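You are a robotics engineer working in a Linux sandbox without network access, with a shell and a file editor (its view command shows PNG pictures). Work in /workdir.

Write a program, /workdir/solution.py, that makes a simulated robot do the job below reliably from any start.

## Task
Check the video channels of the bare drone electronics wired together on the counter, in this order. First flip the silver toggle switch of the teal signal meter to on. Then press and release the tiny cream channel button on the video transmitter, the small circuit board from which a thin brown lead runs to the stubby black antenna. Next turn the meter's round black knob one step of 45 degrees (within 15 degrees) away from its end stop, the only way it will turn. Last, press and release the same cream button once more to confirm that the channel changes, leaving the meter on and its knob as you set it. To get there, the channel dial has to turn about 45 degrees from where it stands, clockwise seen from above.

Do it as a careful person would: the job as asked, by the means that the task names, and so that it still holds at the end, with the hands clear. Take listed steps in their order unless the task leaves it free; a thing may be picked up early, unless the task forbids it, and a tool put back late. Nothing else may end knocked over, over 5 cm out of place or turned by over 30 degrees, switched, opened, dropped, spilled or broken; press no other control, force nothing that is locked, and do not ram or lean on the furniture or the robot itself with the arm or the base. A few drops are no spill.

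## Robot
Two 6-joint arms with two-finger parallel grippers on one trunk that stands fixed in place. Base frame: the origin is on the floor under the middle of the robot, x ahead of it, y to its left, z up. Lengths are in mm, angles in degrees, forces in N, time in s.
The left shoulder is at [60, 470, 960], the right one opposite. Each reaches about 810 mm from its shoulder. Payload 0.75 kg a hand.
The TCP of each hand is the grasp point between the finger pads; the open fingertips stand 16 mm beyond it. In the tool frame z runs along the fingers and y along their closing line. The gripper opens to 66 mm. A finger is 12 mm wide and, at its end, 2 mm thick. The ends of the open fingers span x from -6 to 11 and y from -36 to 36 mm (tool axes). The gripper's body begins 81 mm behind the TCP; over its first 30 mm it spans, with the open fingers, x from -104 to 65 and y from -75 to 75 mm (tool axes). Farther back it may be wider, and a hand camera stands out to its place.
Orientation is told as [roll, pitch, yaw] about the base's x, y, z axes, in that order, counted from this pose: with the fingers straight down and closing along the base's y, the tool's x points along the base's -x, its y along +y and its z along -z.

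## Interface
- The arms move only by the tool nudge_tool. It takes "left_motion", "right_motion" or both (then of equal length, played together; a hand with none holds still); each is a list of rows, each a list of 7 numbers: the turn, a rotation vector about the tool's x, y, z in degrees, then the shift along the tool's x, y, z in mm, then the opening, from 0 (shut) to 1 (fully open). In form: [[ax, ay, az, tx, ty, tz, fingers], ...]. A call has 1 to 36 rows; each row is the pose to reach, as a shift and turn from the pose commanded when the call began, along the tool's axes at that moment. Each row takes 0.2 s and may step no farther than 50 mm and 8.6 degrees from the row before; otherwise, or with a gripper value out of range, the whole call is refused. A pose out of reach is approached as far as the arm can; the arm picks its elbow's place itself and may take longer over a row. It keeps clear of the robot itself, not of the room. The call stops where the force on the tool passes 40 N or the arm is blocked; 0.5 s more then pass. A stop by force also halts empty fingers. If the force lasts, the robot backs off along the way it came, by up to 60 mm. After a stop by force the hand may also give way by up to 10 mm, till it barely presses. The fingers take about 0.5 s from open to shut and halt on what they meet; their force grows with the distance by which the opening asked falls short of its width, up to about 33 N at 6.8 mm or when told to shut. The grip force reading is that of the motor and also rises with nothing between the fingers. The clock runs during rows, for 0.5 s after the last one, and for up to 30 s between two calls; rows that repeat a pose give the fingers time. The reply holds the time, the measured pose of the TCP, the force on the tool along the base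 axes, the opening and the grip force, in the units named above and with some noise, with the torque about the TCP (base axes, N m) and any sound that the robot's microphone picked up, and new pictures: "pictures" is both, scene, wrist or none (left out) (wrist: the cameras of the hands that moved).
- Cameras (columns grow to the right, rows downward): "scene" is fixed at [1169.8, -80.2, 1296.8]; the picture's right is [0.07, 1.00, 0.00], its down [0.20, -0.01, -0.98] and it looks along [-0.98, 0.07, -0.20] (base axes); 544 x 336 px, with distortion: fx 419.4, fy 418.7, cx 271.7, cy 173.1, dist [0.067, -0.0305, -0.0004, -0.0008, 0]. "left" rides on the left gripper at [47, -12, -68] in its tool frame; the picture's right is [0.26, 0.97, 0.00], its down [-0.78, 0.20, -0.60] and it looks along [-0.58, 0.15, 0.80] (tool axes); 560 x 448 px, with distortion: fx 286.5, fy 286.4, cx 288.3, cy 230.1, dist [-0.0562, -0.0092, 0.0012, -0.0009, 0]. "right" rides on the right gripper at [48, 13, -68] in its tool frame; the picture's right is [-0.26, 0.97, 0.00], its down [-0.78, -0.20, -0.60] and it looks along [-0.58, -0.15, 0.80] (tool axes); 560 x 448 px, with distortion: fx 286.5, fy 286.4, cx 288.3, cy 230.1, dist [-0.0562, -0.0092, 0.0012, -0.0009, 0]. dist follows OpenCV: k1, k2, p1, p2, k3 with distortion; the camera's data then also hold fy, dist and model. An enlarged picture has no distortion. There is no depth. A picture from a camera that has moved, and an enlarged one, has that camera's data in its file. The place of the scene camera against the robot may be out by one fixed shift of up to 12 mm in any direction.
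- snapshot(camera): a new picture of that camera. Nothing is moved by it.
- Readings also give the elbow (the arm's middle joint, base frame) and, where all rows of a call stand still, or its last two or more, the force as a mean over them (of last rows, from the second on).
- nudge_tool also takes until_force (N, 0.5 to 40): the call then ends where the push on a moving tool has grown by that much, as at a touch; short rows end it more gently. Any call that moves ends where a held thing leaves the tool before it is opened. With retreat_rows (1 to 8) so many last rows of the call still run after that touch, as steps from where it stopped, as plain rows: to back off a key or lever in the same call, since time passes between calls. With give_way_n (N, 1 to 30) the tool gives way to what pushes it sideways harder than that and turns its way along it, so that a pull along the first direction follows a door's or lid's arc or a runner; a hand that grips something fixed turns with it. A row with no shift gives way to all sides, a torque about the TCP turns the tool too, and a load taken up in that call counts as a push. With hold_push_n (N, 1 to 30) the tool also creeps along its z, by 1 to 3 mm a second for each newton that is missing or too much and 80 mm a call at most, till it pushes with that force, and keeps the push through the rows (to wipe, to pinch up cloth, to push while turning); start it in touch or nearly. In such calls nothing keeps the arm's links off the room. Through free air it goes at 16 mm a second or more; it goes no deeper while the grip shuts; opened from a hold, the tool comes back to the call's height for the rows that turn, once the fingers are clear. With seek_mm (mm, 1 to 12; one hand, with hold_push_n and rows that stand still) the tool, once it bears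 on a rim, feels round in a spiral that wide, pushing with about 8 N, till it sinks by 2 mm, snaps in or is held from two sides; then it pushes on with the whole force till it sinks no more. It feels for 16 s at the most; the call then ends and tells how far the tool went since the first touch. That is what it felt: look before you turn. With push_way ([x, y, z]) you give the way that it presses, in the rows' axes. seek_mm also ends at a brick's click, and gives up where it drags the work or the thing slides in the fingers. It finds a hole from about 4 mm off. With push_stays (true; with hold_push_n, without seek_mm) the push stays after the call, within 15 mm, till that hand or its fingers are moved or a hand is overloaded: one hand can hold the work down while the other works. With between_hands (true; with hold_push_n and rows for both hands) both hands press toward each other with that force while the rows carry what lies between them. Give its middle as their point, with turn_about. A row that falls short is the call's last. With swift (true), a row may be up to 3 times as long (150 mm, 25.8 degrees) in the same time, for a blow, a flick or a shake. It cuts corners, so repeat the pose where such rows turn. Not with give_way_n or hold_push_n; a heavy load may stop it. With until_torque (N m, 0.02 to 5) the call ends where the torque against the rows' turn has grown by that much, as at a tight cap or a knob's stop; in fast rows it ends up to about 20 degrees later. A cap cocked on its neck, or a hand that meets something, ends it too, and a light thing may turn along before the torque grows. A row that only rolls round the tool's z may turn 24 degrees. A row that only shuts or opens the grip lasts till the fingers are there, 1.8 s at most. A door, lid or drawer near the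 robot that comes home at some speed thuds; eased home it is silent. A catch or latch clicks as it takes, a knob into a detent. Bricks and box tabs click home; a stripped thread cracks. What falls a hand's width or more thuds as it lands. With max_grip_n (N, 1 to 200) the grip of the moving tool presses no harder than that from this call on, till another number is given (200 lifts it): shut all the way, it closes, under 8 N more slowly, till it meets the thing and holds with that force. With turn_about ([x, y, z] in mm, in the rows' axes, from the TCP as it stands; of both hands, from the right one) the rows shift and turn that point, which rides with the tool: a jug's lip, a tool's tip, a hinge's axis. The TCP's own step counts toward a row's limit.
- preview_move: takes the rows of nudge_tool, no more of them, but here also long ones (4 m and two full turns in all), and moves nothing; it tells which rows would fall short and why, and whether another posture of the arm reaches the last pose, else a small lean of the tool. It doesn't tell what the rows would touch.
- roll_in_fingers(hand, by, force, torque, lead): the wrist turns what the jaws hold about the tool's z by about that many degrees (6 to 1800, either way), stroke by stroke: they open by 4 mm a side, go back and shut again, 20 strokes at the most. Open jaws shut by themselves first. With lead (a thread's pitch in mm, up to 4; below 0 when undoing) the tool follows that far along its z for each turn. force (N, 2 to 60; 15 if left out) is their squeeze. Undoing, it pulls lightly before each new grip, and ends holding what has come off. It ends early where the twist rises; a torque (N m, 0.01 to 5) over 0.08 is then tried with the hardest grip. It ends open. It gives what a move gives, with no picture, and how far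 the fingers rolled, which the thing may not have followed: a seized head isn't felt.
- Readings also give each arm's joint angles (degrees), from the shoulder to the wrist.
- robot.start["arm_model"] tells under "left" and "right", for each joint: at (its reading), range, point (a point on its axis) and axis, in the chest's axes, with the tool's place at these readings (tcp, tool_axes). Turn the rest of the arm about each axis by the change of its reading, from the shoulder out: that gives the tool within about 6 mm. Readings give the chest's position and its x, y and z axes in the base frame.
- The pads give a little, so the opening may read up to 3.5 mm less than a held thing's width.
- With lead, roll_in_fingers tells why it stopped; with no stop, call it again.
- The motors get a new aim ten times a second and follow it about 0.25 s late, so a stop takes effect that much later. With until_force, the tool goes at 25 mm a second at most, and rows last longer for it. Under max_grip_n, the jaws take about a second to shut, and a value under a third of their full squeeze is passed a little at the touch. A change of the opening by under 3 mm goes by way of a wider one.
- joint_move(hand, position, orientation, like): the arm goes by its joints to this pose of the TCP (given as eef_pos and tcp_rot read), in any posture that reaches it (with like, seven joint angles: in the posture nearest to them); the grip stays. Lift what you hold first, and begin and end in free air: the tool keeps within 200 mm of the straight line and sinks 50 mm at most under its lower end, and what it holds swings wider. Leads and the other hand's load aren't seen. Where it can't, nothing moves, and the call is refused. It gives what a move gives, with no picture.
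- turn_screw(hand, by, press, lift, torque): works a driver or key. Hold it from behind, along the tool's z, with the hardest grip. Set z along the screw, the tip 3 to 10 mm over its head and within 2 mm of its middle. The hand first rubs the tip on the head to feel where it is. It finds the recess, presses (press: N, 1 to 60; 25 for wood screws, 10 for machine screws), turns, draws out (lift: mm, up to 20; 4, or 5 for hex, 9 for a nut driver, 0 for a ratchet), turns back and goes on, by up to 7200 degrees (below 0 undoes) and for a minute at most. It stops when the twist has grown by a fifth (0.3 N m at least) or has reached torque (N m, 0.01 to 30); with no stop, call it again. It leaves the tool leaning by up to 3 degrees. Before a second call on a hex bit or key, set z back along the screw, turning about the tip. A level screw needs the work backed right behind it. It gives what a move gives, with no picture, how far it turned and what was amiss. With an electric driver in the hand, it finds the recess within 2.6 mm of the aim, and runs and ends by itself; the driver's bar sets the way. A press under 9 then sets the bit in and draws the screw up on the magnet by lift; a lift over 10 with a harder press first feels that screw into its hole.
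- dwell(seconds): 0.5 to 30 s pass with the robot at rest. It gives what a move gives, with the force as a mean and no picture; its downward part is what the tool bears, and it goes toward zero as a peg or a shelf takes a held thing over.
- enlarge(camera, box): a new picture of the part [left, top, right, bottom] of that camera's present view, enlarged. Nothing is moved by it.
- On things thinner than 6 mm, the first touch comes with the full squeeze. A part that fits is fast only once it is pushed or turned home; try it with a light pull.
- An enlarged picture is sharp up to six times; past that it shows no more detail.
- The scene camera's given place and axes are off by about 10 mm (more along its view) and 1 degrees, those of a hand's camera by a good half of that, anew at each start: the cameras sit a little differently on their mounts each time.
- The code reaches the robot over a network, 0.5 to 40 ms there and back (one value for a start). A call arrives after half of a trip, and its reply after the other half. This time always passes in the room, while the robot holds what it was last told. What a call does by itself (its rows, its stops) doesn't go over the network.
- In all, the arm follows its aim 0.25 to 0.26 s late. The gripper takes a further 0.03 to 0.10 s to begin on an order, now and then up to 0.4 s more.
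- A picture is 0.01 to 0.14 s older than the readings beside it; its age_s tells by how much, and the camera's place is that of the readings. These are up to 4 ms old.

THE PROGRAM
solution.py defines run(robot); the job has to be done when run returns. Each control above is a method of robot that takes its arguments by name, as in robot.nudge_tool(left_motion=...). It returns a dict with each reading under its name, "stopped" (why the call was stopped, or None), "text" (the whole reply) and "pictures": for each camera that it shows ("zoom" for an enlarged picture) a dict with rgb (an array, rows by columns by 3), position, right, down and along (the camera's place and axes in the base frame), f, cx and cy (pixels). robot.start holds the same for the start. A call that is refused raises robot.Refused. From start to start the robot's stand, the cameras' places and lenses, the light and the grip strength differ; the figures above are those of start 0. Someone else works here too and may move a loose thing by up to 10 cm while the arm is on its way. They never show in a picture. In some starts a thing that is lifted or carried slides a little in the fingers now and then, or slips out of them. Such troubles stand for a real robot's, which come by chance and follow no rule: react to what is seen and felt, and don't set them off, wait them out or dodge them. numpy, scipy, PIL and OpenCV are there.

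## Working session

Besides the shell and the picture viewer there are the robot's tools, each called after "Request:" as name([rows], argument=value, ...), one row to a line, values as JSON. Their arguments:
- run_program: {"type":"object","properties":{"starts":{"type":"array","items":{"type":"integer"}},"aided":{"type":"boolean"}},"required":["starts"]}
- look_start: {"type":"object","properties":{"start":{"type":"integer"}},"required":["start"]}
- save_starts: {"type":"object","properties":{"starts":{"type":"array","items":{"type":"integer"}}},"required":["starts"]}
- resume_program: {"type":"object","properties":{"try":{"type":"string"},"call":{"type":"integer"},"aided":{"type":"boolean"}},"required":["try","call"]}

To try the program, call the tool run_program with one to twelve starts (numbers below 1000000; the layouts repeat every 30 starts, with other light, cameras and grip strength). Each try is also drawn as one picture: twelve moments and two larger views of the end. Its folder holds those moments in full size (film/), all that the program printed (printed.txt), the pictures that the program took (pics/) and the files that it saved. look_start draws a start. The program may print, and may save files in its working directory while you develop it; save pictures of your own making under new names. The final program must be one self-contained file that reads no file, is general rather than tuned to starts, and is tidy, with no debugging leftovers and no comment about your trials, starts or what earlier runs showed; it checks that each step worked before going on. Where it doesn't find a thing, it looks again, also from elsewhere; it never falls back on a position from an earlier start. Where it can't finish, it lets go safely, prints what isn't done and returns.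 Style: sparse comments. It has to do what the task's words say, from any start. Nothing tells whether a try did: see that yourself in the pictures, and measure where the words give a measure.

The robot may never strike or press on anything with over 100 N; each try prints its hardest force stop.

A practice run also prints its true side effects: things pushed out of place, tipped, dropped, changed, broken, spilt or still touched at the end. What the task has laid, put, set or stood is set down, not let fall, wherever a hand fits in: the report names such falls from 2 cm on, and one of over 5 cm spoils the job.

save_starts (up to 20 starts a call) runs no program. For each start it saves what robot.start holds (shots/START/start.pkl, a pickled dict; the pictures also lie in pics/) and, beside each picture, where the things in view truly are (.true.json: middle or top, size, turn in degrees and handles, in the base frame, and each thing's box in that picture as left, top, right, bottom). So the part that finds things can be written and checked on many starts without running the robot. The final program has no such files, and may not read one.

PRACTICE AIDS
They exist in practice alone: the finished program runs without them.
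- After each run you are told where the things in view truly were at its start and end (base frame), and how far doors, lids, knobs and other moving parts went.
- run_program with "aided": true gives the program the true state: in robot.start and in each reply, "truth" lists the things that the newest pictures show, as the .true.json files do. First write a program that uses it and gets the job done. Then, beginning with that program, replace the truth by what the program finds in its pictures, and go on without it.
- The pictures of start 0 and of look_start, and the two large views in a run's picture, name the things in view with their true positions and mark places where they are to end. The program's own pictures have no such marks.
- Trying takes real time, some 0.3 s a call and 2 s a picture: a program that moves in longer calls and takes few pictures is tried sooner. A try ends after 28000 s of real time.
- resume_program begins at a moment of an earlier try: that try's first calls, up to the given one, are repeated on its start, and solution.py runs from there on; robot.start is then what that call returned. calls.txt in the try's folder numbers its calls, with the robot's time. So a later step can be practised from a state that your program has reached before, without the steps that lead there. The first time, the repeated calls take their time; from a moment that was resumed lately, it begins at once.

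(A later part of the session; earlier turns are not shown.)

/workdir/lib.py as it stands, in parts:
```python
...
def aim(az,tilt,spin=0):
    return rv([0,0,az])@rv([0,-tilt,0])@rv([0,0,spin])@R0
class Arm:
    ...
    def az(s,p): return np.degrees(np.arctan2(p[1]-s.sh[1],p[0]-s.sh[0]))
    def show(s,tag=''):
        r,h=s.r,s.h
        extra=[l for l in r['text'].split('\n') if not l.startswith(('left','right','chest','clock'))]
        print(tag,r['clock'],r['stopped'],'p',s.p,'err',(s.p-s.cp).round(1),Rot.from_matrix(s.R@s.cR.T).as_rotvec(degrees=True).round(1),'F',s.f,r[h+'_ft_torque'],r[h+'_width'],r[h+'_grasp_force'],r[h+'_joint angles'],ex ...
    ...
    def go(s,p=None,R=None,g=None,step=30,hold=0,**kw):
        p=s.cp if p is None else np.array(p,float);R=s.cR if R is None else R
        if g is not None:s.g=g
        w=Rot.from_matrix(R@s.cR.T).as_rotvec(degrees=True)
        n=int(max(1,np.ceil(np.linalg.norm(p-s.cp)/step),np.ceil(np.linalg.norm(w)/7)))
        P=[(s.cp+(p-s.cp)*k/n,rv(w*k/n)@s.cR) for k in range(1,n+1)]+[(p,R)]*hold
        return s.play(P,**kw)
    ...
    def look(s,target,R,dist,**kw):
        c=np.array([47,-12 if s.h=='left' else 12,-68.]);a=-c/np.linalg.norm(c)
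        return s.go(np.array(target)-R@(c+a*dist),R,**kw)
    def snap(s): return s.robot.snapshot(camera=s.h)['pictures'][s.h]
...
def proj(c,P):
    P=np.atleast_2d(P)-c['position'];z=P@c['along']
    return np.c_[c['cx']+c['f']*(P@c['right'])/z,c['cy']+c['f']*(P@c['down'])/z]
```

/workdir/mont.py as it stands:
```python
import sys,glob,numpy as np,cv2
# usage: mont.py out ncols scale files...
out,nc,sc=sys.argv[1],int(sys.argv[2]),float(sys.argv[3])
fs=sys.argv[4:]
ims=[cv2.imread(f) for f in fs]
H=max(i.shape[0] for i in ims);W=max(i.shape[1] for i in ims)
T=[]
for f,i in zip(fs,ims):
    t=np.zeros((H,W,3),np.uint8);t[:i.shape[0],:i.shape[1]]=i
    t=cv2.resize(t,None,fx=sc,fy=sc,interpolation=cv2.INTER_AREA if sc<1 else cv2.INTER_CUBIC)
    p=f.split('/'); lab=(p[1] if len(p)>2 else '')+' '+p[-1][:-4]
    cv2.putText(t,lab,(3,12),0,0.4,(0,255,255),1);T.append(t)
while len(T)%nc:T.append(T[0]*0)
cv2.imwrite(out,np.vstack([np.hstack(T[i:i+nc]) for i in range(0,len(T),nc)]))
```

Request:
run_program(starts=[0])

```text
start 0: the program ran to its end; ended at 36 s after 38 calls; force stops 0; side effects: none; picture: runs/007_start0/film.png
truly, at the start (base frame, mm): meter power switch middle [443.0, -42.0, 987.0], turned to -18.0 degrees (shut -18.0, open 18.0); channel dial middle [446.0, -88.0, 985.0], turned to -0.0 degrees (shut 0.0, open 180.0); battery pack middle [461.0, 455.0, 949.0], turned -87.0 degrees; black battery lead middle [462.0, 406.0, 949.0]; balance lead middle [464.0, 407.0, 946.0]; red battery lead middle [468.0, 406.0, 949.0]; balance plug middle [459.0, 385.0, 942.0], turned -134.0 degrees; third drone motor bell middle [400.0, 308.0, 950.0], turned to -0.0 degrees (shut 0.0, open 360.0); battery plug middle [468.0,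 377.0, 943.0], turned 78.0 degrees; drone power socket middle [469.0, 371.0, 943.0], turned 78.0 degrees; motor leads middle [432.0, 304.0, 946.0]; red power lead middle [477.0, 337.0, 942.0]; fourth drone motor middle [413.0, 267.0, 947.0], turned 9.0 degrees; motor leads middle [436.0, 281.0, 945.0]; fourth drone motor bell middle [411.0, 258.0, 947.0], turned to 0.2 degrees (shut 0.0, open 360.0); flight stack case lid middle [546.0, 375.0, 974.0], turned to -0.0 degrees (shut 0.0, open 170.0)
truly, at the end (base frame, mm): meter power switch middle [443.0, -42.0, 987.0], turned to -18.0 degrees (shut -18.0, open 18.0); channel dial middle [446.0, -88.0, 985.0], turned to -0.0 degrees (shut 0.0, open 180.0); video signal meter middle [470.0, -70.0, 992.0], turned -90.0 degrees; receiver aerial middle [487.0, 137.0, 946.0], turned -75.0 degrees; radio receiver middle [485.0, 174.0, 942.0], turned -88.0 degrees; antenna lead plug middle [518.0, 119.0, 945.0], turned 109.0 degrees; video transmitter board middle [505.0, 144.0, 943.0], turned 108.0 degrees; antenna lead middle [527.0, 99.0, 945.0]; antenna socket middle [538.0, 76.0, 947.0], turned -75.0 degrees; receiver wires middle [485.0, 201.0, 944.0]; transmitter control wire middle [497.0, 188.0, 944.0]; fourth drone motor bell middle [411.0, 258.0, 947.0], turned to 0.2 degrees (shut 0.0, open 360.0); transmitter video wire middle [503.0, 189.0, 945.0]; transmitter power wire middle [502.0, 190.0, 943.0]; stubby antenna middle [549.0, 54.0, 947.0], turned -75.0 degrees; fourth drone motor middle [413.0, 267.0, 947.0], turned 9.0 degrees
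truly, parts that move: meter power switch turns from -18 (shut) to 18 (open) degrees: -18 at the start, -18 to -18 on the way, -18 at the end; channel dial turns from 0 (shut) to 180 (open) degrees: -0 at the start, -0 to -0 on the way, -0 at the end; third drone motor bell turns from 0 (shut) to 360 (open) degrees: -0 at the start, -0 to -0 on the way, -0 at the end; fourth drone motor bell turns from 0 (shut) to 360 (open) degrees: 0.2 at the start, 0.2 to 0.2 on the way, 0.2 at the end; flight stack case lid turns from 0 (shut) to 170 (open) degrees: -0 at the start, -0 to -0 on the way, -0 at the end; first drone motor bell turns from 0 (shut) to 360 (open) degrees: -0 at the start, -0 to -0 on the way, -0 at the end
66.0 0.1; 43.9 0.0; 22.1 0.1; 6.0 0.1; 0.0 25.7; 66.0 0.1; 43.9 0.1; 22.1 0.1; 6.0 0.0; 0.0 25.5;  24.2 None p [ 329.    61.5 1243.7] err [-1.   1.5 -6.3] [ 0.9 -0.1  0.5] F [-5.4 12.1 -3.7] [0.19, 0.12, 0.31] 0.0 25.4 [54.7, -13.0, 0.0, 106.7, -58.9, -5.6, 58.0] []
 30.1 None p [ 273.4  -32.2 1228.9] err [ 0.1 -0.7 -6.2] [-0.9 -0.3 -0.3] F [ -6.  -12.6 -12.6] [0.38, -0.25, -0.04] 66.0 0.0 [63.8, -7.0, 0.0, 84.3, 0.6, 43.4, -1.4] []
```

```bash
cd /workdir; d=runs/007_start0/pics; fs=($(ls $d/*.png | grep -v 000_)); python3 mont.py pics/a.png 4 0.8 ${fs[@]:0:7} ${fs[@]:14:5}
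```

```text
(no output)
```

View /workdir/pics/a.png

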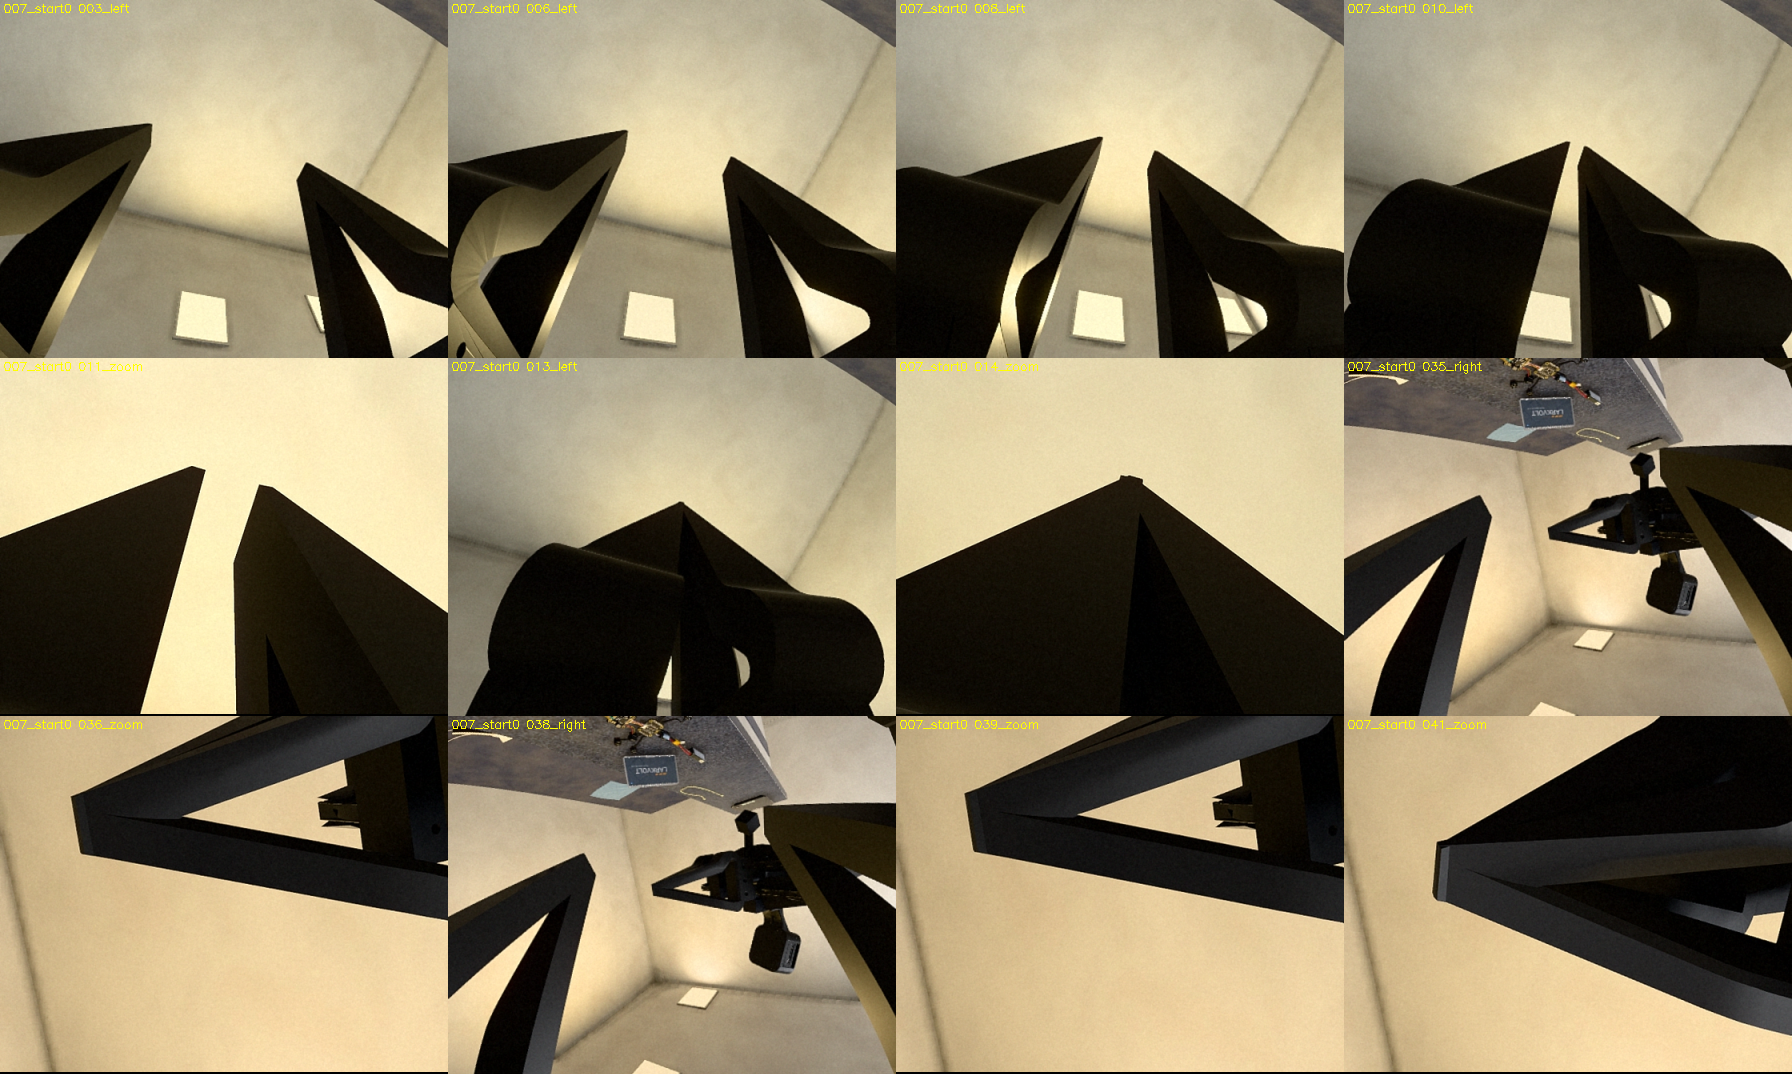

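```bash
cd /workdir; cat > vis.py <<'E'
import numpy as np, cv2
from scipy.spatial.transform import Rotation as Rot
from scipy.optimize import least_squares
from scipy.ndimage import map_coordinates
def pose(R=np.eye(3),p=(0,0,0)):
    T=np.eye(4);T[:3,:3]=R;T[:3,3]=p;return T
def rv(v): return Rot.from_rotvec(v,degrees=True).as_matrix()
def step(x): return pose(rv(x[:3]),x[3:6])
inv=np.linalg.inv
def app(T,P): return np.asarray(P,float)@T[:3,:3].T+T[:3,3]
def campose(c): 
    return pose(Rot.from_matrix(np.c_[c['right'],c['down'],c['along']]).as_matrix(),c['position'])
def KD(c): return np.array([[c['f'],0,c['cx']],[0,c.get('fy',c['f']),c['cy']],[0,0,1.]]),np.array(c.get('dist',np.zeros(5)),float)
def project(c,P):
    P=np.asarray(P,float);z=np.maximum(P[...,2],1);x,y=P[...,0]/z,P[...,1]/z
    K,(k1,k2,p1,p2,k3)=KD(c);r=np.minimum(x*x+y*y,2.5);s=1+r*(k1+r*(k2+r*k3))
    return np.stack([K[0,2]+K[0,0]*(x*s+2*p1*x*y+p2*(r+2*x*x)),K[1,2]+K[1,1]*(y*s+p1*(r+2*y*y)+2*p2*x*y)],-1)
def rays(c,uv):
    K,D=KD(c);n=cv2.undistortPoints(np.asarray(uv,float).reshape(-1,1,2),K,D).reshape(-1,2)
    return np.c_[n,np.ones(len(n))]
def load(path):
    import json
    c=json.load(open(path[:-4]+'.json'));c={k:(np.array(v) if isinstance(v,list) else v) for k,v in c.items()}
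    c['rgb']=cv2.imread(path)[...,::-1].copy();return c
E
cat > fitfing.py <<'E'
import pickle,sys
from vis import *
from lib import rot_of
np.set_printoptions(precision=3,suppress=True,linewidth=150)
D=pickle.load(open('runs/007_start0/fing.pkl','rb'))
D=[d for d in D if d[1]>1]
# model: half length, y0, thick, A dir(x,y), B dir(x,y), E dir(x), width scale, zoom offset
m0=np.array([5,0,1.3,0.4,0.4,-0.3,0,0.4,1,0,0])
def edges(m,w,cam):
    out=[]
    for s in(-1,1):
        y=w/2*m[8]+m[1];P1=np.array([2.5+m[0],y,16]);P2=np.array([2.5-m[0],y,16]);P3=P1+[0,m[2],0]
        L=[(P3,np.array([m[3],m[4],-1]),np.linspace(3,30,20)),(P1,P3-P1,[.5])]
        if s*cam[1]<y-2: L+=[(P2,np.array([m[5],m[6],-1]),np.linspace(2,40,20)),(P1,P2-P1,np.linspace(.25,.75,5))]
        elif s*cam[1]>y+2: L+=[(P1,np.array([m[7],m[6],-1]),np.linspace(2,30,20))]
        for k,(P,d,ts) in enumerate(L):
            for t in ts: out.append(np.r_[(P+t*d)*[1,s,1],d/np.linalg.norm(d)*[1,s,1],k])
    return np.array(out)
X={}
for h,w,p,R,c in D:
    if h in X: continue
    N=inv(pose(R,p))@campose(c)
    g=c['rgb'].mean(2);n,lab,st,_=cv2.connectedComponentsWithStats((g<60).astype(np.uint8))
    tips=[]
    for i in 1+np.argsort(-st[1:,4])[:2]:
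        v,u=np.nonzero(lab==i);r=rays(c,np.c_[u,v])@N[:3,:3].T;r/=r[:,2:]
        side=np.sign(r[:,1].mean());k=np.argmax(r[:,0]-0.3*side*r[:,1]);tips.append((side,r[k]))
    tips.sort(key=lambda t:t[0]);a,b=tips[0][1],tips[1][1];z=w/(b[1]-a[1])
    T=N.copy();T[:3,3]=np.array([7.5,0,16])-z*(a+b)/2;X[h]=(N,T);print(h,N[:3,3],T[:3,3])
x=np.r_[m0,np.zeros(12)]
def cam(x,h): i=11+6*(h=='right');return X[h][1]@step(x[i:i+6])
for it,rng in enumerate([25,20,12,8,4,4,3]):
    obs=[]
    for h,w,p,R,c in D:
        zoom='dist' not in c
        if (zoom or w<10) and it<3: continue
        T=cam(x,h);E=edges(x,w,T[:3,3]);u=project(c,app(inv(T),E[:,:3]));t=project(c,app(inv(T),E[:,:3]+.1*E[:,3:6]))-u
        n=t[:,::-1]*[1,-1];n/=np.linalg.norm(n,axis=1)[:,None]
        s=np.arange(-rng,rng+.01,.1)*(3 if zoom else 1);S=u[:,None]+s[None,:,None]*n[:,None]
        g=cv2.GaussianBlur(c['rgb'].mean(2),(0,0),.8)
        f=lambda S:map_coordinates(g,[S[...,1],S[...,0]],order=3,mode='nearest')
        d=abs(f(S+n[:,None])-f(S-n[:,None]));k=d.argmax(1);ok=(d.max(1)>30)&(u>5).all(1)&(u<[555,440]).all(1)
        obs.append((h,w,c,T[:3,3].copy(),ok,S[np.arange(len(k)),k],n,zoom))
    def res(x,split=False):
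        o=[]
        for h,w,c,cp,ok,q,n,zoom in obs:
            E=edges(x,w,cp);u=project(c,app(inv(cam(x,h)),E[:,:3]))+x[9:11]
            o.append((((u-q)*n).sum(1)*(0.5 if zoom else 1))[ok])
        if split:return o
        return np.r_[np.concatenate(o),(x[:11]-m0)*np.r_[[.1]*8,300,1,1]]
    r=least_squares(res,x,loss='soft_l1',f_scale=.3);x=r.x
    print(it,np.median(abs(r.fun)),x[:11])
print([(o[1],o[7],round(float(np.std(e)),2)) for o,e in zip(obs,res(x,True))])
for h in X:
    d=inv(X[h][0])@cam(x,h);print(h,cam(x,h)[:3,3],Rot.from_matrix(cam(x,h)[:3,:3]@X[h][0][:3,:3].T).as_rotvec(degrees=True))
pickle.dump({h:cam(x,h) for h in X},open('cal0.pkl','wb'))
E
python3 fitfing.py
```

```text
left [ 48.144 -12.583 -67.009] [ 48.345 -11.721 -68.126]
right [ 48.589  13.886 -66.49 ] [ 33.607  10.616 -62.008]
0 0.17591078280075662 [ 5.042 -0.117  1.666  0.161  0.422 -0.405  0.11   0.4    1.     1.651  0.601]
1 0.15346997460809156 [ 5.038 -0.139  1.791  0.165  0.433 -0.425  0.123  0.4    1.     0.072  0.133]
2 0.09673560357183905 [ 4.991 -0.062  1.722  0.175  0.428 -0.392  0.103  0.4    1.     0.082  0.192]
3 0.11863270116216898 [ 4.958 -0.081  1.701  0.125  0.441 -0.448  0.105  0.304  1.    -0.705 -0.544]
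4 0.118829408013373 [ 4.952 -0.076  1.711  0.155  0.444 -0.41   0.102  0.198  1.    -0.668 -0.524]
5 0.12029373108930327 [ 4.957 -0.077  1.694  0.144  0.443 -0.423  0.103  0.062  1.    -0.656 -0.54 ]
6 0.11733448822869495 [ 4.96  -0.08   1.716  0.16   0.445 -0.403  0.102 -0.175  1.    -0.648 -0.546]
[(66.0, False, 0.15), (43.9, False, 0.17), (22.1, False, 0.15), (6.0, False, 0.21), (6.0, True, 0.17), (66.0, False, 0.19), (43.9, False, 0.17), (22.1, False, 0.13), (6.0, False, 0.14), (6.0, True, 0.14)]
left [ 44.425 -12.595 -71.154] [-0.049  2.875 -0.451]
right [ 31.406  10.491 -63.852] [-0.031  1.852 -0.121]
```

```bash
cd /workdir; sed -i "s/\[\[c\['f'\],0,c\['cx'\]\],\[0,c.get('fy',c\['f'\]),c\['cy'\]\]/[[c['f'],0,c['cx']-.5],[0,c.get('fy',c['f']),c['cy']-.5]/" vis.py; sed -i 's/np.r_\[\[.1\]\*8,300,1,1\]\]/np.r_[[.1]*8,300,100,100],x[11:14]*.6,x[17:20]*.6]/' fitfing.py; python3 fitfing.py | tail -4
cat > rect1.py <<'E'
from vis import *
d='runs/006_start0/pics/'
c=load(d+'015_right.png');z=load(d+'016_zoom.png')
def cen(c,u,r):
    g=c['rgb'][...,0].astype(float)
    for _ in range(4):
        x,y=int(round(u[0])),int(round(u[1]));w=g[y-r:y+r+1,x-r:x+r+1];w=np.clip(w-np.median(w)-15,0,50)
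        Y,X=np.mgrid[y-r:y+r+1,x-r:x+r+1];u=[(w*X).sum()/w.sum(),(w*Y).sum()/w.sum()]
    return u
# screws: near-left, near-right, far-left, far-right
V={'015_right':[(205,199),(302,298),(333,76),None],'003_zoom':[(474,139),(201,14),(277,290),(68,243)],'012_zoom':[(258,19),(92,295),(457,164),None],'002_right':[(393,191),(255,127),(293,268),(185,244)],'016_zoom':[(116,173),(304,366),None,None]}
c=load(d+'003_zoom.png');u=np.array([cen(c,p,10) for p in V['003_zoom']]);print(u)
def res(x):
    P=np.array([[-50,x[6],0],[-50,-x[6],0],[50,x[6],0],[50,-x[6],0]])
    return (project(c,app(inv(campose(c))@pose(p=[470,-70,974])@step(x),P))-u).ravel()
r=least_squares(res,[0,0,0,0,0,0,38.]);print(r.x,r.fun)
E
python3 rect1.py; grep -h -o '{"name": "video signal meter[^}]*}' -r shots runs --include=*.json | head -2
```

```text
left [ 48.144 -12.583 -67.009] [ 48.419 -11.914 -68.003]
right [ 48.589  13.886 -66.49 ] [ 33.76   10.512 -61.942]
[[473.83761919 139.44929211]
 [202.13150988  14.41428374]
 [278.35752528 292.22129685]
 [ 67.30816237 249.81907464]]
[-3.11077507e-01 -3.22779426e-02 -8.60816170e-01 -2.07385001e+01
 -1.48180330e+01  7.34524275e+00  4.10540921e+01] [ 0.20448438 -0.9044056   0.07561813  0.74015656  0.03435366  0.98025288
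 -0.39346877 -0.9126414 ]Traceback (most recent call last):
  File "/workdir/fitfing.py", line 51, in <module>
    r=least_squares(res,x,loss='soft_l1',f_scale=.3);x=r.x
    return func(*args, **kwargs)
    result = trf(vector_fun.fun, vector_fun.jac, x0, f0, J0, lb, ub, ftol, xtol,
                 gtol, max_nfev, x_scale, loss_function, tr_solver,
                 tr_options.copy(), verbose, callback=callback_wrapped)
    return trf_no_bounds(
        fun, jac, x0, f0, J0, ftol, xtol, gtol, max_nfev, x_scale,
        loss_function, tr_solver, tr_options, verbose, callback=callback)
    f_new = fun(x_new)
    self._update_fun()
    ~~~~~~~~~~~~~~~~^^
    self.f = self.fun_wrapped(xp_copy(self.x))
             ~~~~~~~~~~~~~~~~^^^^^^^^^^^^^^^^^
    return np.atleast_1d(self.fun(x))
                         ~~~~~~~~^^^
    return self.f(x, *self.args, **self.kwargs)
           ~~~~~~^^^^^^^^^^^^^^^^^^^^^^^^^^^^^^
  File "/workdir/fitfing.py", line 48, in res
    o.append((((u-q)*n).sum(1)*(0.5 if zoom else 1))[ok])
                ~^~
ValueError: operands could not be broadcast together with shapes (87,2) (67,2) 
```

```bash
cd /workdir; sed -i 's/if s\*cam\[1\]<y-2/if s*cam[1]<w\/2-2/; s/elif s\*cam\[1\]>y+2/elif s*cam[1]>w\/2+20/' fitfing.py; python3 fitfing.py 2>&1| tail -4
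cat >> lib.py <<'E'
from vis import pose,inv,app,step
class Kin:
    def __init__(s,start,h):
        m=start['arm_model'][h];J=[i for i in range(7) if np.linalg.norm(m['axis'][i])>.5];s.J=J
        c=np.array(start['chest position'])
        s.q0=np.array(m['at'])[J];s.pt=np.array(m['point'])[J]+c;a=np.array(m['axis'])[J];s.ax=a/np.linalg.norm(a,axis=1)[:,None]
        s.T0=pose(Rot.from_matrix(np.array(m['tool_axes']).T).as_matrix(),np.array(m['tcp'])+c)
    def fk(s,q,jac=False):
        T=np.eye(4);A=[];P=[]
        for a,p,d in zip(s.ax,s.pt,q-s.q0):
            A.append(T[:3,:3]@a);P.append(app(T,p));R=rv(a*d);T=T@pose(R,p-R@p)
        T=T@s.T0
        if not jac:return T
        A=np.array(A);return T,np.vstack([np.radians(np.cross(A,T[:3,3]-P)).T,A.T])
    def ik(s,T,q):
        q=np.array(q,float)
        for _ in range(40):
            F,J=s.fk(q,True);e=np.r_[T[:3,3]-F[:3,3],Rot.from_matrix(T[:3,:3]@F[:3,:3].T).as_rotvec(degrees=True)]
            if abs(e).max()<1e-3:break
            d=np.linalg.solve(J.T@J+1e-4*np.eye(6),J.T@e);q+=d*min(1,15/abs(d).max())
        return q
E
cat > solution.py <<'E'
import sys; sys.path.insert(0,'/workdir')
from lib import *
np.set_printoptions(precision=2,suppress=True,linewidth=170)
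def run(robot):
    L,Rt=Arm(robot,'left'),Arm(robot,'right')
    out=[]
    for A in (L,Rt):
        A.go([420,A.sh[1],1250],aim(0,80))
        for g in (.25,1):
            A.go(g=g,hold=3); c=A.snap(); out.append((A.h,A.r[A.h+'_width'],A.p,A.R,c))
    pickle.dump(out,open('fing.pkl','wb'))
    d=np.array([t for t in robot.start['truth'] if t['name']=='channel dial'][0]['pivot'])
    m=d+[15,20,0]
    A=Rt;K=Kin(robot.start,'right')
    A.go([380,-250,1150],aim(30,35,-80))
    A.look(m,aim(A.az(m),40,-160),190,hold=2);A.show()
    r=robot.snapshot(camera='right');print([t for t in r['truth'] if 'meter' in t['name']])
    A.zoom(proj(r['pictures']['right'],m)[0],1.7)
    A.look(m+[-25,0,0],aim(A.az(m),32,0),170,hold=2);A.show()
    q0=K.ik(pose(A.cR,A.cp),np.array(A.r['right_joint angles'])[K.J]);log=[]
    for o in np.r_[np.arange(0,2.1,.5),np.arange(1.75,-2.1,-.25),np.arange(-1.75,2.1,.25)]:
        q=q0+o*np.array([1,1,-1,1,1,1]);T=K.fk(q);A.go(T[:3,3],T[:3,:3],hold=2,pictures='wrist')
        qm=K.ik(pose(A.R,A.p),q);log.append((o,q,qm,A.p,A.R,A.f,A.r['pictures']['right']))
    pickle.dump((robot.start,log),open('log.pkl','wb'))
E
```

```text
6 0.10132828681677333 [ 4.966 -0.089  1.739  0.193  0.45  -0.365  0.1    0.4    1.    -0.    -0.   ]
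[(66.0, False, 0.14), (43.9, False, 0.18), (22.1, False, 0.14), (6.0, False, 0.21), (6.0, True, 0.18), (66.0, False, 0.16), (43.9, False, 0.19), (22.1, False, 0.13), (6.0, False, 0.17), (6.0, True, 0.13)]
left [ 47.199 -12.604 -69.702] [-0.061  0.987 -0.473]
right [ 33.9    10.463 -62.853] [-0.059  0.009 -0.145]
```

Request:
run_program(starts=[8,2], aided=true)

```text
start 8: the program ran to its end; ended at 67 s after 52 calls; force stops 0; side effects: none; picture: runs/008_start8/film.png
truly, at the start (base frame, mm): channel dial middle [496.0, -38.0, 985.0], turned to -0.0 degrees (shut 0.0, open 180.0); third drone motor bell middle [450.0, 358.0, 950.0], turned to -0.0 degrees (shut 0.0, open 360.0); black battery lead middle [512.0, 456.0, 949.0]; battery pack middle [511.0, 505.0, 949.0], turned -87.0 degrees; red battery lead middle [518.0, 456.0, 949.0]; balance plug middle [509.0, 435.0, 942.0], turned -134.0 degrees; battery plug middle [518.0, 427.0, 943.0], turned 78.0 degrees; drone power socket middle [519.0, 421.0, 943.0], turned 78.0 degrees; motor leads middle [486.0, 331.0, 945.0]; black power lead middle [515.0, 386.0, 942.0]; speed controller board middle [524.0, 357.0, 946.0], turned -86.0 degrees; flight stack case lid middle [596.0, 425.0, 974.0], turned to -0.0 degrees (shut 0.0, open 170.0); flight stack case middle [604.0, 432.0, 973.0], turned -51.0 degrees; flight controller board middle [541.0, 280.0, 944.0], turned -84.0 degrees; first drone motor bell middle [594.0, 366.0, 947.0], turned to -0.0 degrees (shut 0.0, open 360.0); second drone motor bell middle [593.0, 318.0, 947.0], turned to 0.0 degrees (shut 0.0, open 360.0)
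truly, at the end (base frame, mm): meter power switch middle [493.0, 8.0, 987.0], turned to -18.0 degrees (shut -18.0, open 18.0); channel dial middle [496.0, -38.0, 985.0], turned to -0.0 degrees (shut 0.0, open 180.0); video signal meter middle [520.0, -20.0, 992.0], turned -90.0 degrees; stubby antenna middle [599.0, 104.0, 947.0], turned -75.0 degrees; antenna socket middle [588.0, 126.0, 947.0], turned -75.0 degrees; receiver aerial middle [537.0, 187.0, 946.0], turned -75.0 degrees; video transmitter board middle [555.0, 194.0, 943.0], turned 108.0 degrees; radio receiver middle [535.0, 224.0, 942.0], turned -88.0 degrees; battery pack middle [511.0, 505.0, 949.0], turned -87.0 degrees; third drone motor bell middle [450.0, 358.0, 950.0], turned to -0.0 degrees (shut 0.0, open 360.0); flight stack case lid middle [596.0, 425.0, 974.0], turned to -0.0 degrees (shut 0.0, open 170.0); flight stack case middle [604.0, 432.0, 973.0], turned -51.0 degrees; motor leads middle [486.0, 331.0, 945.0]; throttle stick middle [740.0, -142.0, 995.0], turned to -26.0 degrees (shut -26.0, open 26.0); throttle stick gimbal middle [751.0, -142.0, 981.0], turned to -0.0 degrees (shut -26.0, open 26.0); flight controller board middle [541.0, 280.0, 944.0], turned -84.0 degrees
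truly, parts that move: channel dial turns from 0 (shut) to 180 (open) degrees: -0 at the start, -0 to -0 on the way, -0 at the end; third drone motor bell turns from 0 (shut) to 360 (open) degrees: -0 at the start, -0 to -0 on the way, -0 at the end; flight stack case lid turns from 0 (shut) to 170 (open) degrees: -0 at the start, -0 to -0 on the way, -0 at the end; first drone motor bell turns from 0 (shut) to 360 (open) degrees: -0 at the start, -0 to -0 on the way, -0 at the end; second drone motor bell turns from 0 (shut) to 360 (open) degrees: 0 at the start, 0 to 0 on the way, 0 at the end; throttle stick turns from -26 (shut) to 26 (open) degrees: -26 at the start, -26 to -26 on the way, -26 at the end; pitch stick turns from -26 (shut) to 26 (open) degrees: -0 at the start, -0 to -0 on the way, -0 at the end; pitch stick gimbal turns from -26 (shut) to 26 (open) degrees: -0 at the start, -0 to -0 on the way, -0 at the end
 19.4 None p [ 498.9  -21.2 1074.5] err [-1.7 -1.4 -5.4] [-0.9 -0.  -0. ] F [-17.9 -20.4 -11.3] [0.27, -0.19, 0.06] 66.0 0.0 [46.0, 30.5, 0.0, 51.8, -1.2, 58.4, 160.8] []
[{'name': 'meter power switch', 'centre': [493.0, 8.0, 987.0], 'handles': [[492.0, 8.0, 991.0]], 'moves': 'turns', 'axis': [0.0, 1.0, 0.0], 'pivot': [497.0, 8.0, 976.0], 'now': -18.0, 'shut_open': [-18.0, 18.0]}, {'name': 'video signal meter', 'centre': [520.0, -20.0, 992.0], 'size': [100.0, 120.0, 105.0], 'yaw': -90.0, 'tilt': 0, 'foot_top_z': [940.0, 1045.0]}]
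 24.9 None p [423.3 -63.6 988.5] err [  1.6   1.2 -19.4] [-1.8  1.2 -0.6] F [14.7 15.5  2.5] [-0.23, 0.3, -0.08] 66.0 0.1 [49.2, 18.7, 0.0, 83.4, -3.7, 48.1, 6.3] []

start 2: the program ran to its end; ended at 68 s after 52 calls; force stops 0; side effects: none; picture: runs/008_start2/film.png
truly, at the start (base frame, mm): meter power switch middle [393.0, 8.0, 987.0], turned to -18.0 degrees (shut -18.0, open 18.0); channel dial middle [396.0, -38.0, 985.0], turned to -0.0 degrees (shut 0.0, open 180.0); black battery lead middle [412.0, 456.0, 949.0]; battery pack middle [411.0, 505.0, 949.0], turned -87.0 degrees; red battery lead middle [418.0, 456.0, 949.0]; balance lead middle [414.0, 457.0, 946.0]; third drone motor bell middle [350.0, 358.0, 950.0], turned to -0.0 degrees (shut 0.0, open 360.0); balance plug middle [409.0, 435.0, 942.0], turned -134.0 degrees; third drone motor middle [356.0, 361.0, 947.0], turned 35.0 degrees; battery plug middle [418.0, 427.0, 943.0], turned 78.0 degrees; drone power socket middle [419.0, 421.0, 943.0], turned 78.0 degrees; black power lead middle [415.0, 386.0, 942.0]; red power lead middle [427.0, 387.0, 942.0]; motor leads middle [386.0, 331.0, 945.0]; fourth drone motor middle [363.0, 317.0, 947.0], turned 9.0 degrees; flight stack case lid middle [496.0, 425.0, 974.0], turned to -0.0 degrees (shut 0.0, open 170.0)
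truly, at the end (base frame, mm): meter power switch middle [393.0, 8.0, 987.0], turned to -18.0 degrees (shut -18.0, open 18.0); channel dial middle [396.0, -38.0, 985.0], turned to -0.0 degrees (shut 0.0, open 180.0); video signal meter middle [420.0, -20.0, 992.0], turned -90.0 degrees; stubby antenna middle [499.0, 104.0, 947.0], turned -75.0 degrees; antenna socket middle [488.0, 126.0, 947.0], turned -75.0 degrees; receiver aerial middle [437.0, 187.0, 946.0], turned -75.0 degrees; flight stack case lid middle [496.0, 425.0, 974.0], turned to -0.0 degrees (shut 0.0, open 170.0); flight stack case middle [504.0, 432.0, 973.0], turned -51.0 degrees; red battery lead middle [418.0, 456.0, 949.0]; video transmitter board middle [455.0, 194.0, 943.0], turned 108.0 degrees; battery pack middle [411.0, 505.0, 949.0], turned -87.0 degrees; drone power socket middle [419.0, 421.0, 943.0], turned 78.0 degrees; red power lead middle [427.0, 387.0, 942.0]; radio receiver middle [435.0, 224.0, 942.0], turned -88.0 degrees; first drone motor bell middle [494.0, 366.0, 947.0], turned to -0.0 degrees (shut 0.0, open 360.0); third drone motor bell middle [350.0, 358.0, 950.0], turned to -0.0 degrees (shut 0.0, open 360.0)
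truly, parts that move: meter power switch turns from -18 (shut) to 18 (open) degrees: -18 at the start, -18 to -18 on the way, -18 at the end; channel dial turns from 0 (shut) to 180 (open) degrees: -0 at the start, -0 to -0 on the way, -0 at the end; third drone motor bell turns from 0 (shut) to 360 (open) degrees: -0 at the start, -0 to -0 on the way, -0 at the end; flight stack case lid turns from 0 (shut) to 170 (open) degrees: -0 at the start, -0 to -0 on the way, -0 at the end; first drone motor bell turns from 0 (shut) to 360 (open) degrees: -0 at the start, -0 to -0 on the way, -0 at the end; second drone motor bell turns from 0 (shut) to 360 (open) degrees: 0 at the start, 0 to 0 on the way, 0 at the end; fourth drone motor bell turns from 0 (shut) to 360 (open) degrees: 0.2 at the start, 0.2 to 0.2 on the way, 0.2 at the end; throttle stick turns from -26 (shut) to 26 (open) degrees: -26 at the start, -26 to -26 on the way, -26 at the end
 19.6 None p [ 400.5  -24.8 1073.9] err [-0.4 -3.8 -6. ] [-1.4  0.1  0. ] F [ -9.1 -13.7  -5.9] [-0.31, 0.21, 0.01] 65.9 0.2 [53.0, 15.0, 0.0, 75.9, -1.3, 50.2, 161.0] []
[{'name': 'meter power switch', 'centre': [393.0, 8.0, 987.0], 'handles': [[392.0, 8.0, 991.0]], 'moves': 'turns', 'axis': [0.0, 1.0, 0.0], 'pivot': [397.0, 8.0, 976.0], 'now': -18.0, 'shut_open': [-18.0, 18.0]}, {'name': 'video signal meter', 'centre': [420.0, -20.0, 992.0], 'size': [100.0, 120.0, 105.0], 'yaw': -90.0, 'tilt': 0, 'foot_top_z': [940.0, 1045.0]}]
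 25.2 None p [330.9 -72.9 993.1] err [  2.9  -0.5 -14.8] [-1.9  0.8 -0.4] F [10.4 14.   1.7] [-0.35, 0.34, -0.09] 65.9 0.1 [56.9, 6.6, 0.0, 99.9, -4.3, 43.7, 7.3] []
```

```bash
cd /workdir; cat > an1.py <<'E'
import pickle
from vis import *
np.set_printoptions(precision=2,suppress=True,linewidth=170)
for s in (8,2):
    st,log=pickle.load(open(f'runs/008_start{s}/log.pkl','rb'))
    q0=log[0][1]
    for o,q,qm,p,R,f,c in log[::1 if s==8 else 4]: print('%5.2f'%o,qm-q0,'lag',q-qm,f)
E
python3 an1.py
cat >> rect1.py <<'E'
P=np.array([[-55,45,0],[-55,-45,0],[55,45,0],[55,-45,0.]])
out=[]
for n in ['003_zoom','012_zoom']:
    c=load(d+n+'.png');I=[i for i in range(4) if V[n][i]];u=np.array([cen(c,V[n][i],10) for i in I])
    if n=='003_zoom':u[3]=[68.3,244];u[2]=[277.7,290.3]
    T=lambda x:inv(campose(c))@pose(p=[470,-70,974])@step(x)
    r=least_squares(lambda x:(project(c,app(T(x),P[I]+[0,0,.3]))-u).ravel(),np.zeros(6));print(r.x,r.fun)
    X,Y=np.mgrid[65:-65:-1/6,55:-55:-1/6];uv=project(c,app(T(r.x),np.stack([X,Y,0*X],-1))).astype(np.float32)
    im=cv2.remap(c['rgb'],uv,None,cv2.INTER_CUBIC)
    for k in range(-60,61,10):
        cv2.line(im,(0,(65-k)*6),(660,(65-k)*6),(255,0,0),1);cv2.putText(im,str(k),(0,(65-k)*6),0,.4,(255,255,0))
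        cv2.line(im,((55-k)*6,0),((55-k)*6,780),(255,0,0),1);cv2.putText(im,str(k),((55-k)*6,10),0,.4,(255,255,0))
    out.append(im)
cv2.imwrite('pics/a.png',np.hstack(out)[...,::-1])
E
python3 rect1.py | tail -4
```

```text
 0.00 [ 0.21  2.18 -0.23 -0.88  0.22  0.98] lag [-0.21 -2.18  0.23  0.88 -0.22 -0.98] [ 8.9 10.4 -0.2]
 0.50 [ 0.53  2.19 -0.3  -0.36  0.64  0.91] lag [-0.03 -1.69 -0.2   0.86 -0.14 -0.41] [ 3.4  3.  -3.7]
 1.00 [ 1.17  2.16 -0.42 -0.17  0.78  1.59] lag [-0.17 -1.16 -0.58  1.17  0.22 -0.59] [-3.  -5.2 -5.9]
 1.50 [ 1.53  2.13 -0.87  0.87  1.55  1.74] lag [-0.03 -0.63 -0.63  0.63 -0.05 -0.24] [-7.7 -9.8 -6.8]
 2.00 [ 1.93  2.15 -1.54  1.41  2.13  2.07] lag [ 0.07 -0.15 -0.46  0.59 -0.13 -0.07] [-10.7 -14.5  -4.4]
 1.75 [ 1.92  2.19 -1.61  1.34  2.07  2.03] lag [-0.17 -0.44 -0.14  0.41 -0.32 -0.28] [-4.9 -4.3  0.2]
 1.50 [ 1.81  2.17 -1.59  0.68  2.04  2.09] lag [-0.31 -0.67  0.09  0.82 -0.54 -0.59] [-0.8  0.1  1.5]
 1.25 [ 1.45  2.18 -1.34  0.83  1.38  1.67] lag [-0.2  -0.93  0.09  0.42 -0.13 -0.42] [6.6 8.7 5.5]
 1.00 [ 1.24  2.17 -1.34  0.13  1.56  1.51] lag [-0.24 -1.17  0.34  0.87 -0.56 -0.51] [-0.1  0.6 -2.6]
 0.75 [ 1.08  2.18 -1.37  0.03  1.48  1.53] lag [-0.33 -1.43  0.62  0.72 -0.73 -0.78] [5.6 8.9 3.2]
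 0.50 [ 0.76  2.16 -0.69 -0.27  0.76  1.03] lag [-0.26 -1.66  0.19  0.77 -0.26 -0.53] [ 3.2  4.2 -2.1]
 0.25 [ 0.59  2.13 -0.66 -0.32  0.56  0.91] lag [-0.34 -1.88  0.41  0.57 -0.31 -0.66] [10.  12.6  3.1]
 0.00 [ 0.33  2.08 -0.38 -0.97  0.27  0.79] lag [-0.33 -2.08  0.38  0.97 -0.27 -0.79] [10.5 12.6  1.3]
-0.25 [-0.17  2.06 -0.34 -0.77  0.24  0.23] lag [-0.08 -2.31  0.59  0.52 -0.49 -0.48] [13.5 15.8  1.1]
-0.50 [-0.3   1.58  0.46 -0.94 -0.39 -0.36] lag [-0.2  -2.08  0.04  0.44 -0.11 -0.14] [10.3 11.5 -0.4]
-0.75 [-0.6   1.21  0.85 -1.04 -0.71 -0.54] lag [-0.15 -1.96 -0.1   0.29 -0.04 -0.21] [10.4 12.7 -0.4]
-1.00 [-0.84  1.08  0.95 -1.65 -0.97 -0.76] lag [-0.16 -2.08  0.05  0.65 -0.03 -0.24] [12.1 13.7  2.3]
-1.25 [-1.11  0.87  1.09 -1.74 -1.   -0.92] lag [-0.14 -2.12  0.16  0.49 -0.25 -0.33] [12.2 14.2  0.3]
-1.50 [-1.41  0.49  1.48 -1.76 -1.32 -1.23] lag [-0.09 -1.99  0.02  0.26 -0.18 -0.27] [13.8 15.9  1.2]
-1.75 [-1.48  0.36  1.56 -2.54 -1.47 -1.25] lag [-0.27 -2.11  0.19  0.79 -0.28 -0.5 ] [12.9 16.4  2. ]
-2.00 [-1.88  0.21  1.56 -2.46 -1.56 -1.74] lag [-0.12 -2.21  0.44  0.46 -0.44 -0.26] [12.9 14.4  2.1]
-1.75 [-1.67  0.14  1.68 -2.49 -1.69 -1.53] lag [-0.08 -1.89  0.07  0.74 -0.06 -0.22] [ 6.2  5.8 -1.5]
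-1.50 [-1.37  0.1   1.64 -2.51 -1.09 -1.3 ] lag [-0.13 -1.6  -0.14  1.01 -0.41 -0.2 ] [-1.8 -2.9 -6.5]
-1.25 [-1.25  0.07  1.65 -1.92 -1.18 -1.25] lag [ 0.   -1.32 -0.4   0.67 -0.07 -0.  ] [ 0.7 -0.8 -3.2]
-1.00 [-0.93  0.13  1.39 -1.86 -0.86 -1.04] lag [-0.07 -1.13 -0.39  0.86 -0.14  0.04] [-5.  -6.5 -7.3]
-0.75 [-0.86  0.09  1.35 -1.3  -0.8  -0.94] lag [ 0.11 -0.84 -0.6   0.55  0.05  0.19] [-1.9 -3.1 -1.5]
-0.50 [-0.53  0.1   0.71 -1.22 -0.16 -0.74] lag [ 0.03 -0.6  -0.21  0.72 -0.34  0.24] [ -8.9 -10.8  -5.9]
-0.25 [-0.35  0.12  0.69 -1.04 -0.24  0.07] lag [ 0.1  -0.37 -0.44  0.79 -0.01 -0.32] [-4.4 -4.2 -2.1]
 0.00 [ 0.04  0.11  0.65 -1.01  0.01  0.36] lag [-0.04 -0.11 -0.65  1.01 -0.01 -0.36] [ -9.7 -12.6  -5.5]
 0.25 [ 0.3   0.19  0.37 -0.7   0.29  0.46] lag [-0.05  0.06 -0.62  0.95 -0.04 -0.21] [-10.7 -12.4  -4. ]
 0.50 [ 0.55  0.68 -0.4  -0.08  0.93  0.51] lag [-0.05 -0.18 -0.1   0.58 -0.43 -0.01] [ -8.5 -10.7  -1.8]
 0.75 [ 0.75  0.72 -0.38 -0.16  0.88  0.81] lag [ 0.    0.03 -0.37  0.91 -0.13 -0.06] [ -9.8 -10.8  -2.4]
 1.00 [ 1.01  1.15 -0.81  0.    1.37  0.94] lag [-0.01 -0.15 -0.19  1.   -0.37  0.06] [-11.  -14.8  -5.5]
 1.25 [ 1.15  1.26 -0.88  0.71  1.37  0.94] lag [ 0.1  -0.01 -0.37  0.54 -0.12  0.31] [-6.6 -7.9  0.8]
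 1.50 [ 1.46  1.68 -1.5   0.78  2.04  1.26] lag [ 0.04 -0.18 -0.    0.72 -0.54  0.24] [-11.1 -14.9  -3.7]
 1.75 [ 1.81  1.77 -1.47  0.9   2.    2.1 ] lag [-0.06 -0.02 -0.28  0.85 -0.25 -0.35] [-10.6 -12.3  -4.2]
 2.00 [ 1.98  2.06 -1.61  1.31  2.2   2.09] lag [ 0.02 -0.06 -0.39  0.69 -0.2  -0.09] [ -9.3 -10.7  -1.9]
 0.00 [-0.12  1.87 -0.22 -0.58  0.41  0.45] lag [ 0.12 -1.87  0.22  0.58 -0.41 -0.45] [ 9.3 12.5  1.7]
 2.00 [ 2.11  1.87 -1.32  0.62  1.76  2.78] lag [-0.11  0.13 -0.68  1.38  0.24 -0.78] [ -5.2 -12.1  -3.2]
 1.00 [ 1.23  1.91 -1.32  0.35  1.59  1.51] lag [-0.23 -0.91  0.32  0.65 -0.59 -0.51] [2.3 7.  3.1]
 0.00 [ 0.26  1.85 -0.32 -0.6   0.73  0.52] lag [-0.26 -1.85  0.32  0.6  -0.73 -0.52] [ 6.3 11.7  1. ]
-1.00 [-0.72  0.81  1.01 -1.65 -0.82 -0.46] lag [-0.28 -1.81 -0.01  0.65 -0.18 -0.54] [ 8.8 14.5  2.1]
-2.00 [-1.86 -0.06  1.71 -2.57 -1.7  -1.81] lag [-0.14 -1.94  0.29  0.57 -0.3  -0.19] [ 8.1 11.3 -0.5]
-1.00 [-1.23 -0.23  1.69 -1.46 -1.1  -1.2 ] lag [ 0.23 -0.77 -0.69  0.46  0.1   0.2 ] [-2.5 -5.5 -5.6]
 0.00 [-0.19 -0.11  0.65 -0.54 -0.2   0.06] lag [ 0.19  0.11 -0.65  0.54  0.2  -0.06] [ -7.  -12.8  -4.8]
 1.00 [ 0.96  1.08 -0.66  0.03  1.28  1.31] lag [ 0.04 -0.08 -0.34  0.97 -0.28 -0.31] [ -7.1 -12.7  -5.1]
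 2.00 [ 1.89  1.88 -1.24  1.07  1.71  2.62] lag [ 0.11  0.12 -0.76  0.93  0.29 -0.62] [ -6.2 -12.9  -4.9]
[ 0.25222206  0.89380057 -0.79445892 -9.31812603 -7.7984669  -3.73752964] [-0.04304397 -0.05449328  0.03413081  0.06341388  0.15794596  0.07196651
 -0.13378439 -0.09580915]
[ 0.19112464  0.37540123 -0.97904889 -9.61651998  6.38426041 -0.21334617] [ 6.20502760e-10 -1.79248616e-09  2.94448910e-11 -7.77845344e-10
 -5.17616172e-10  3.70505404e-10]
```

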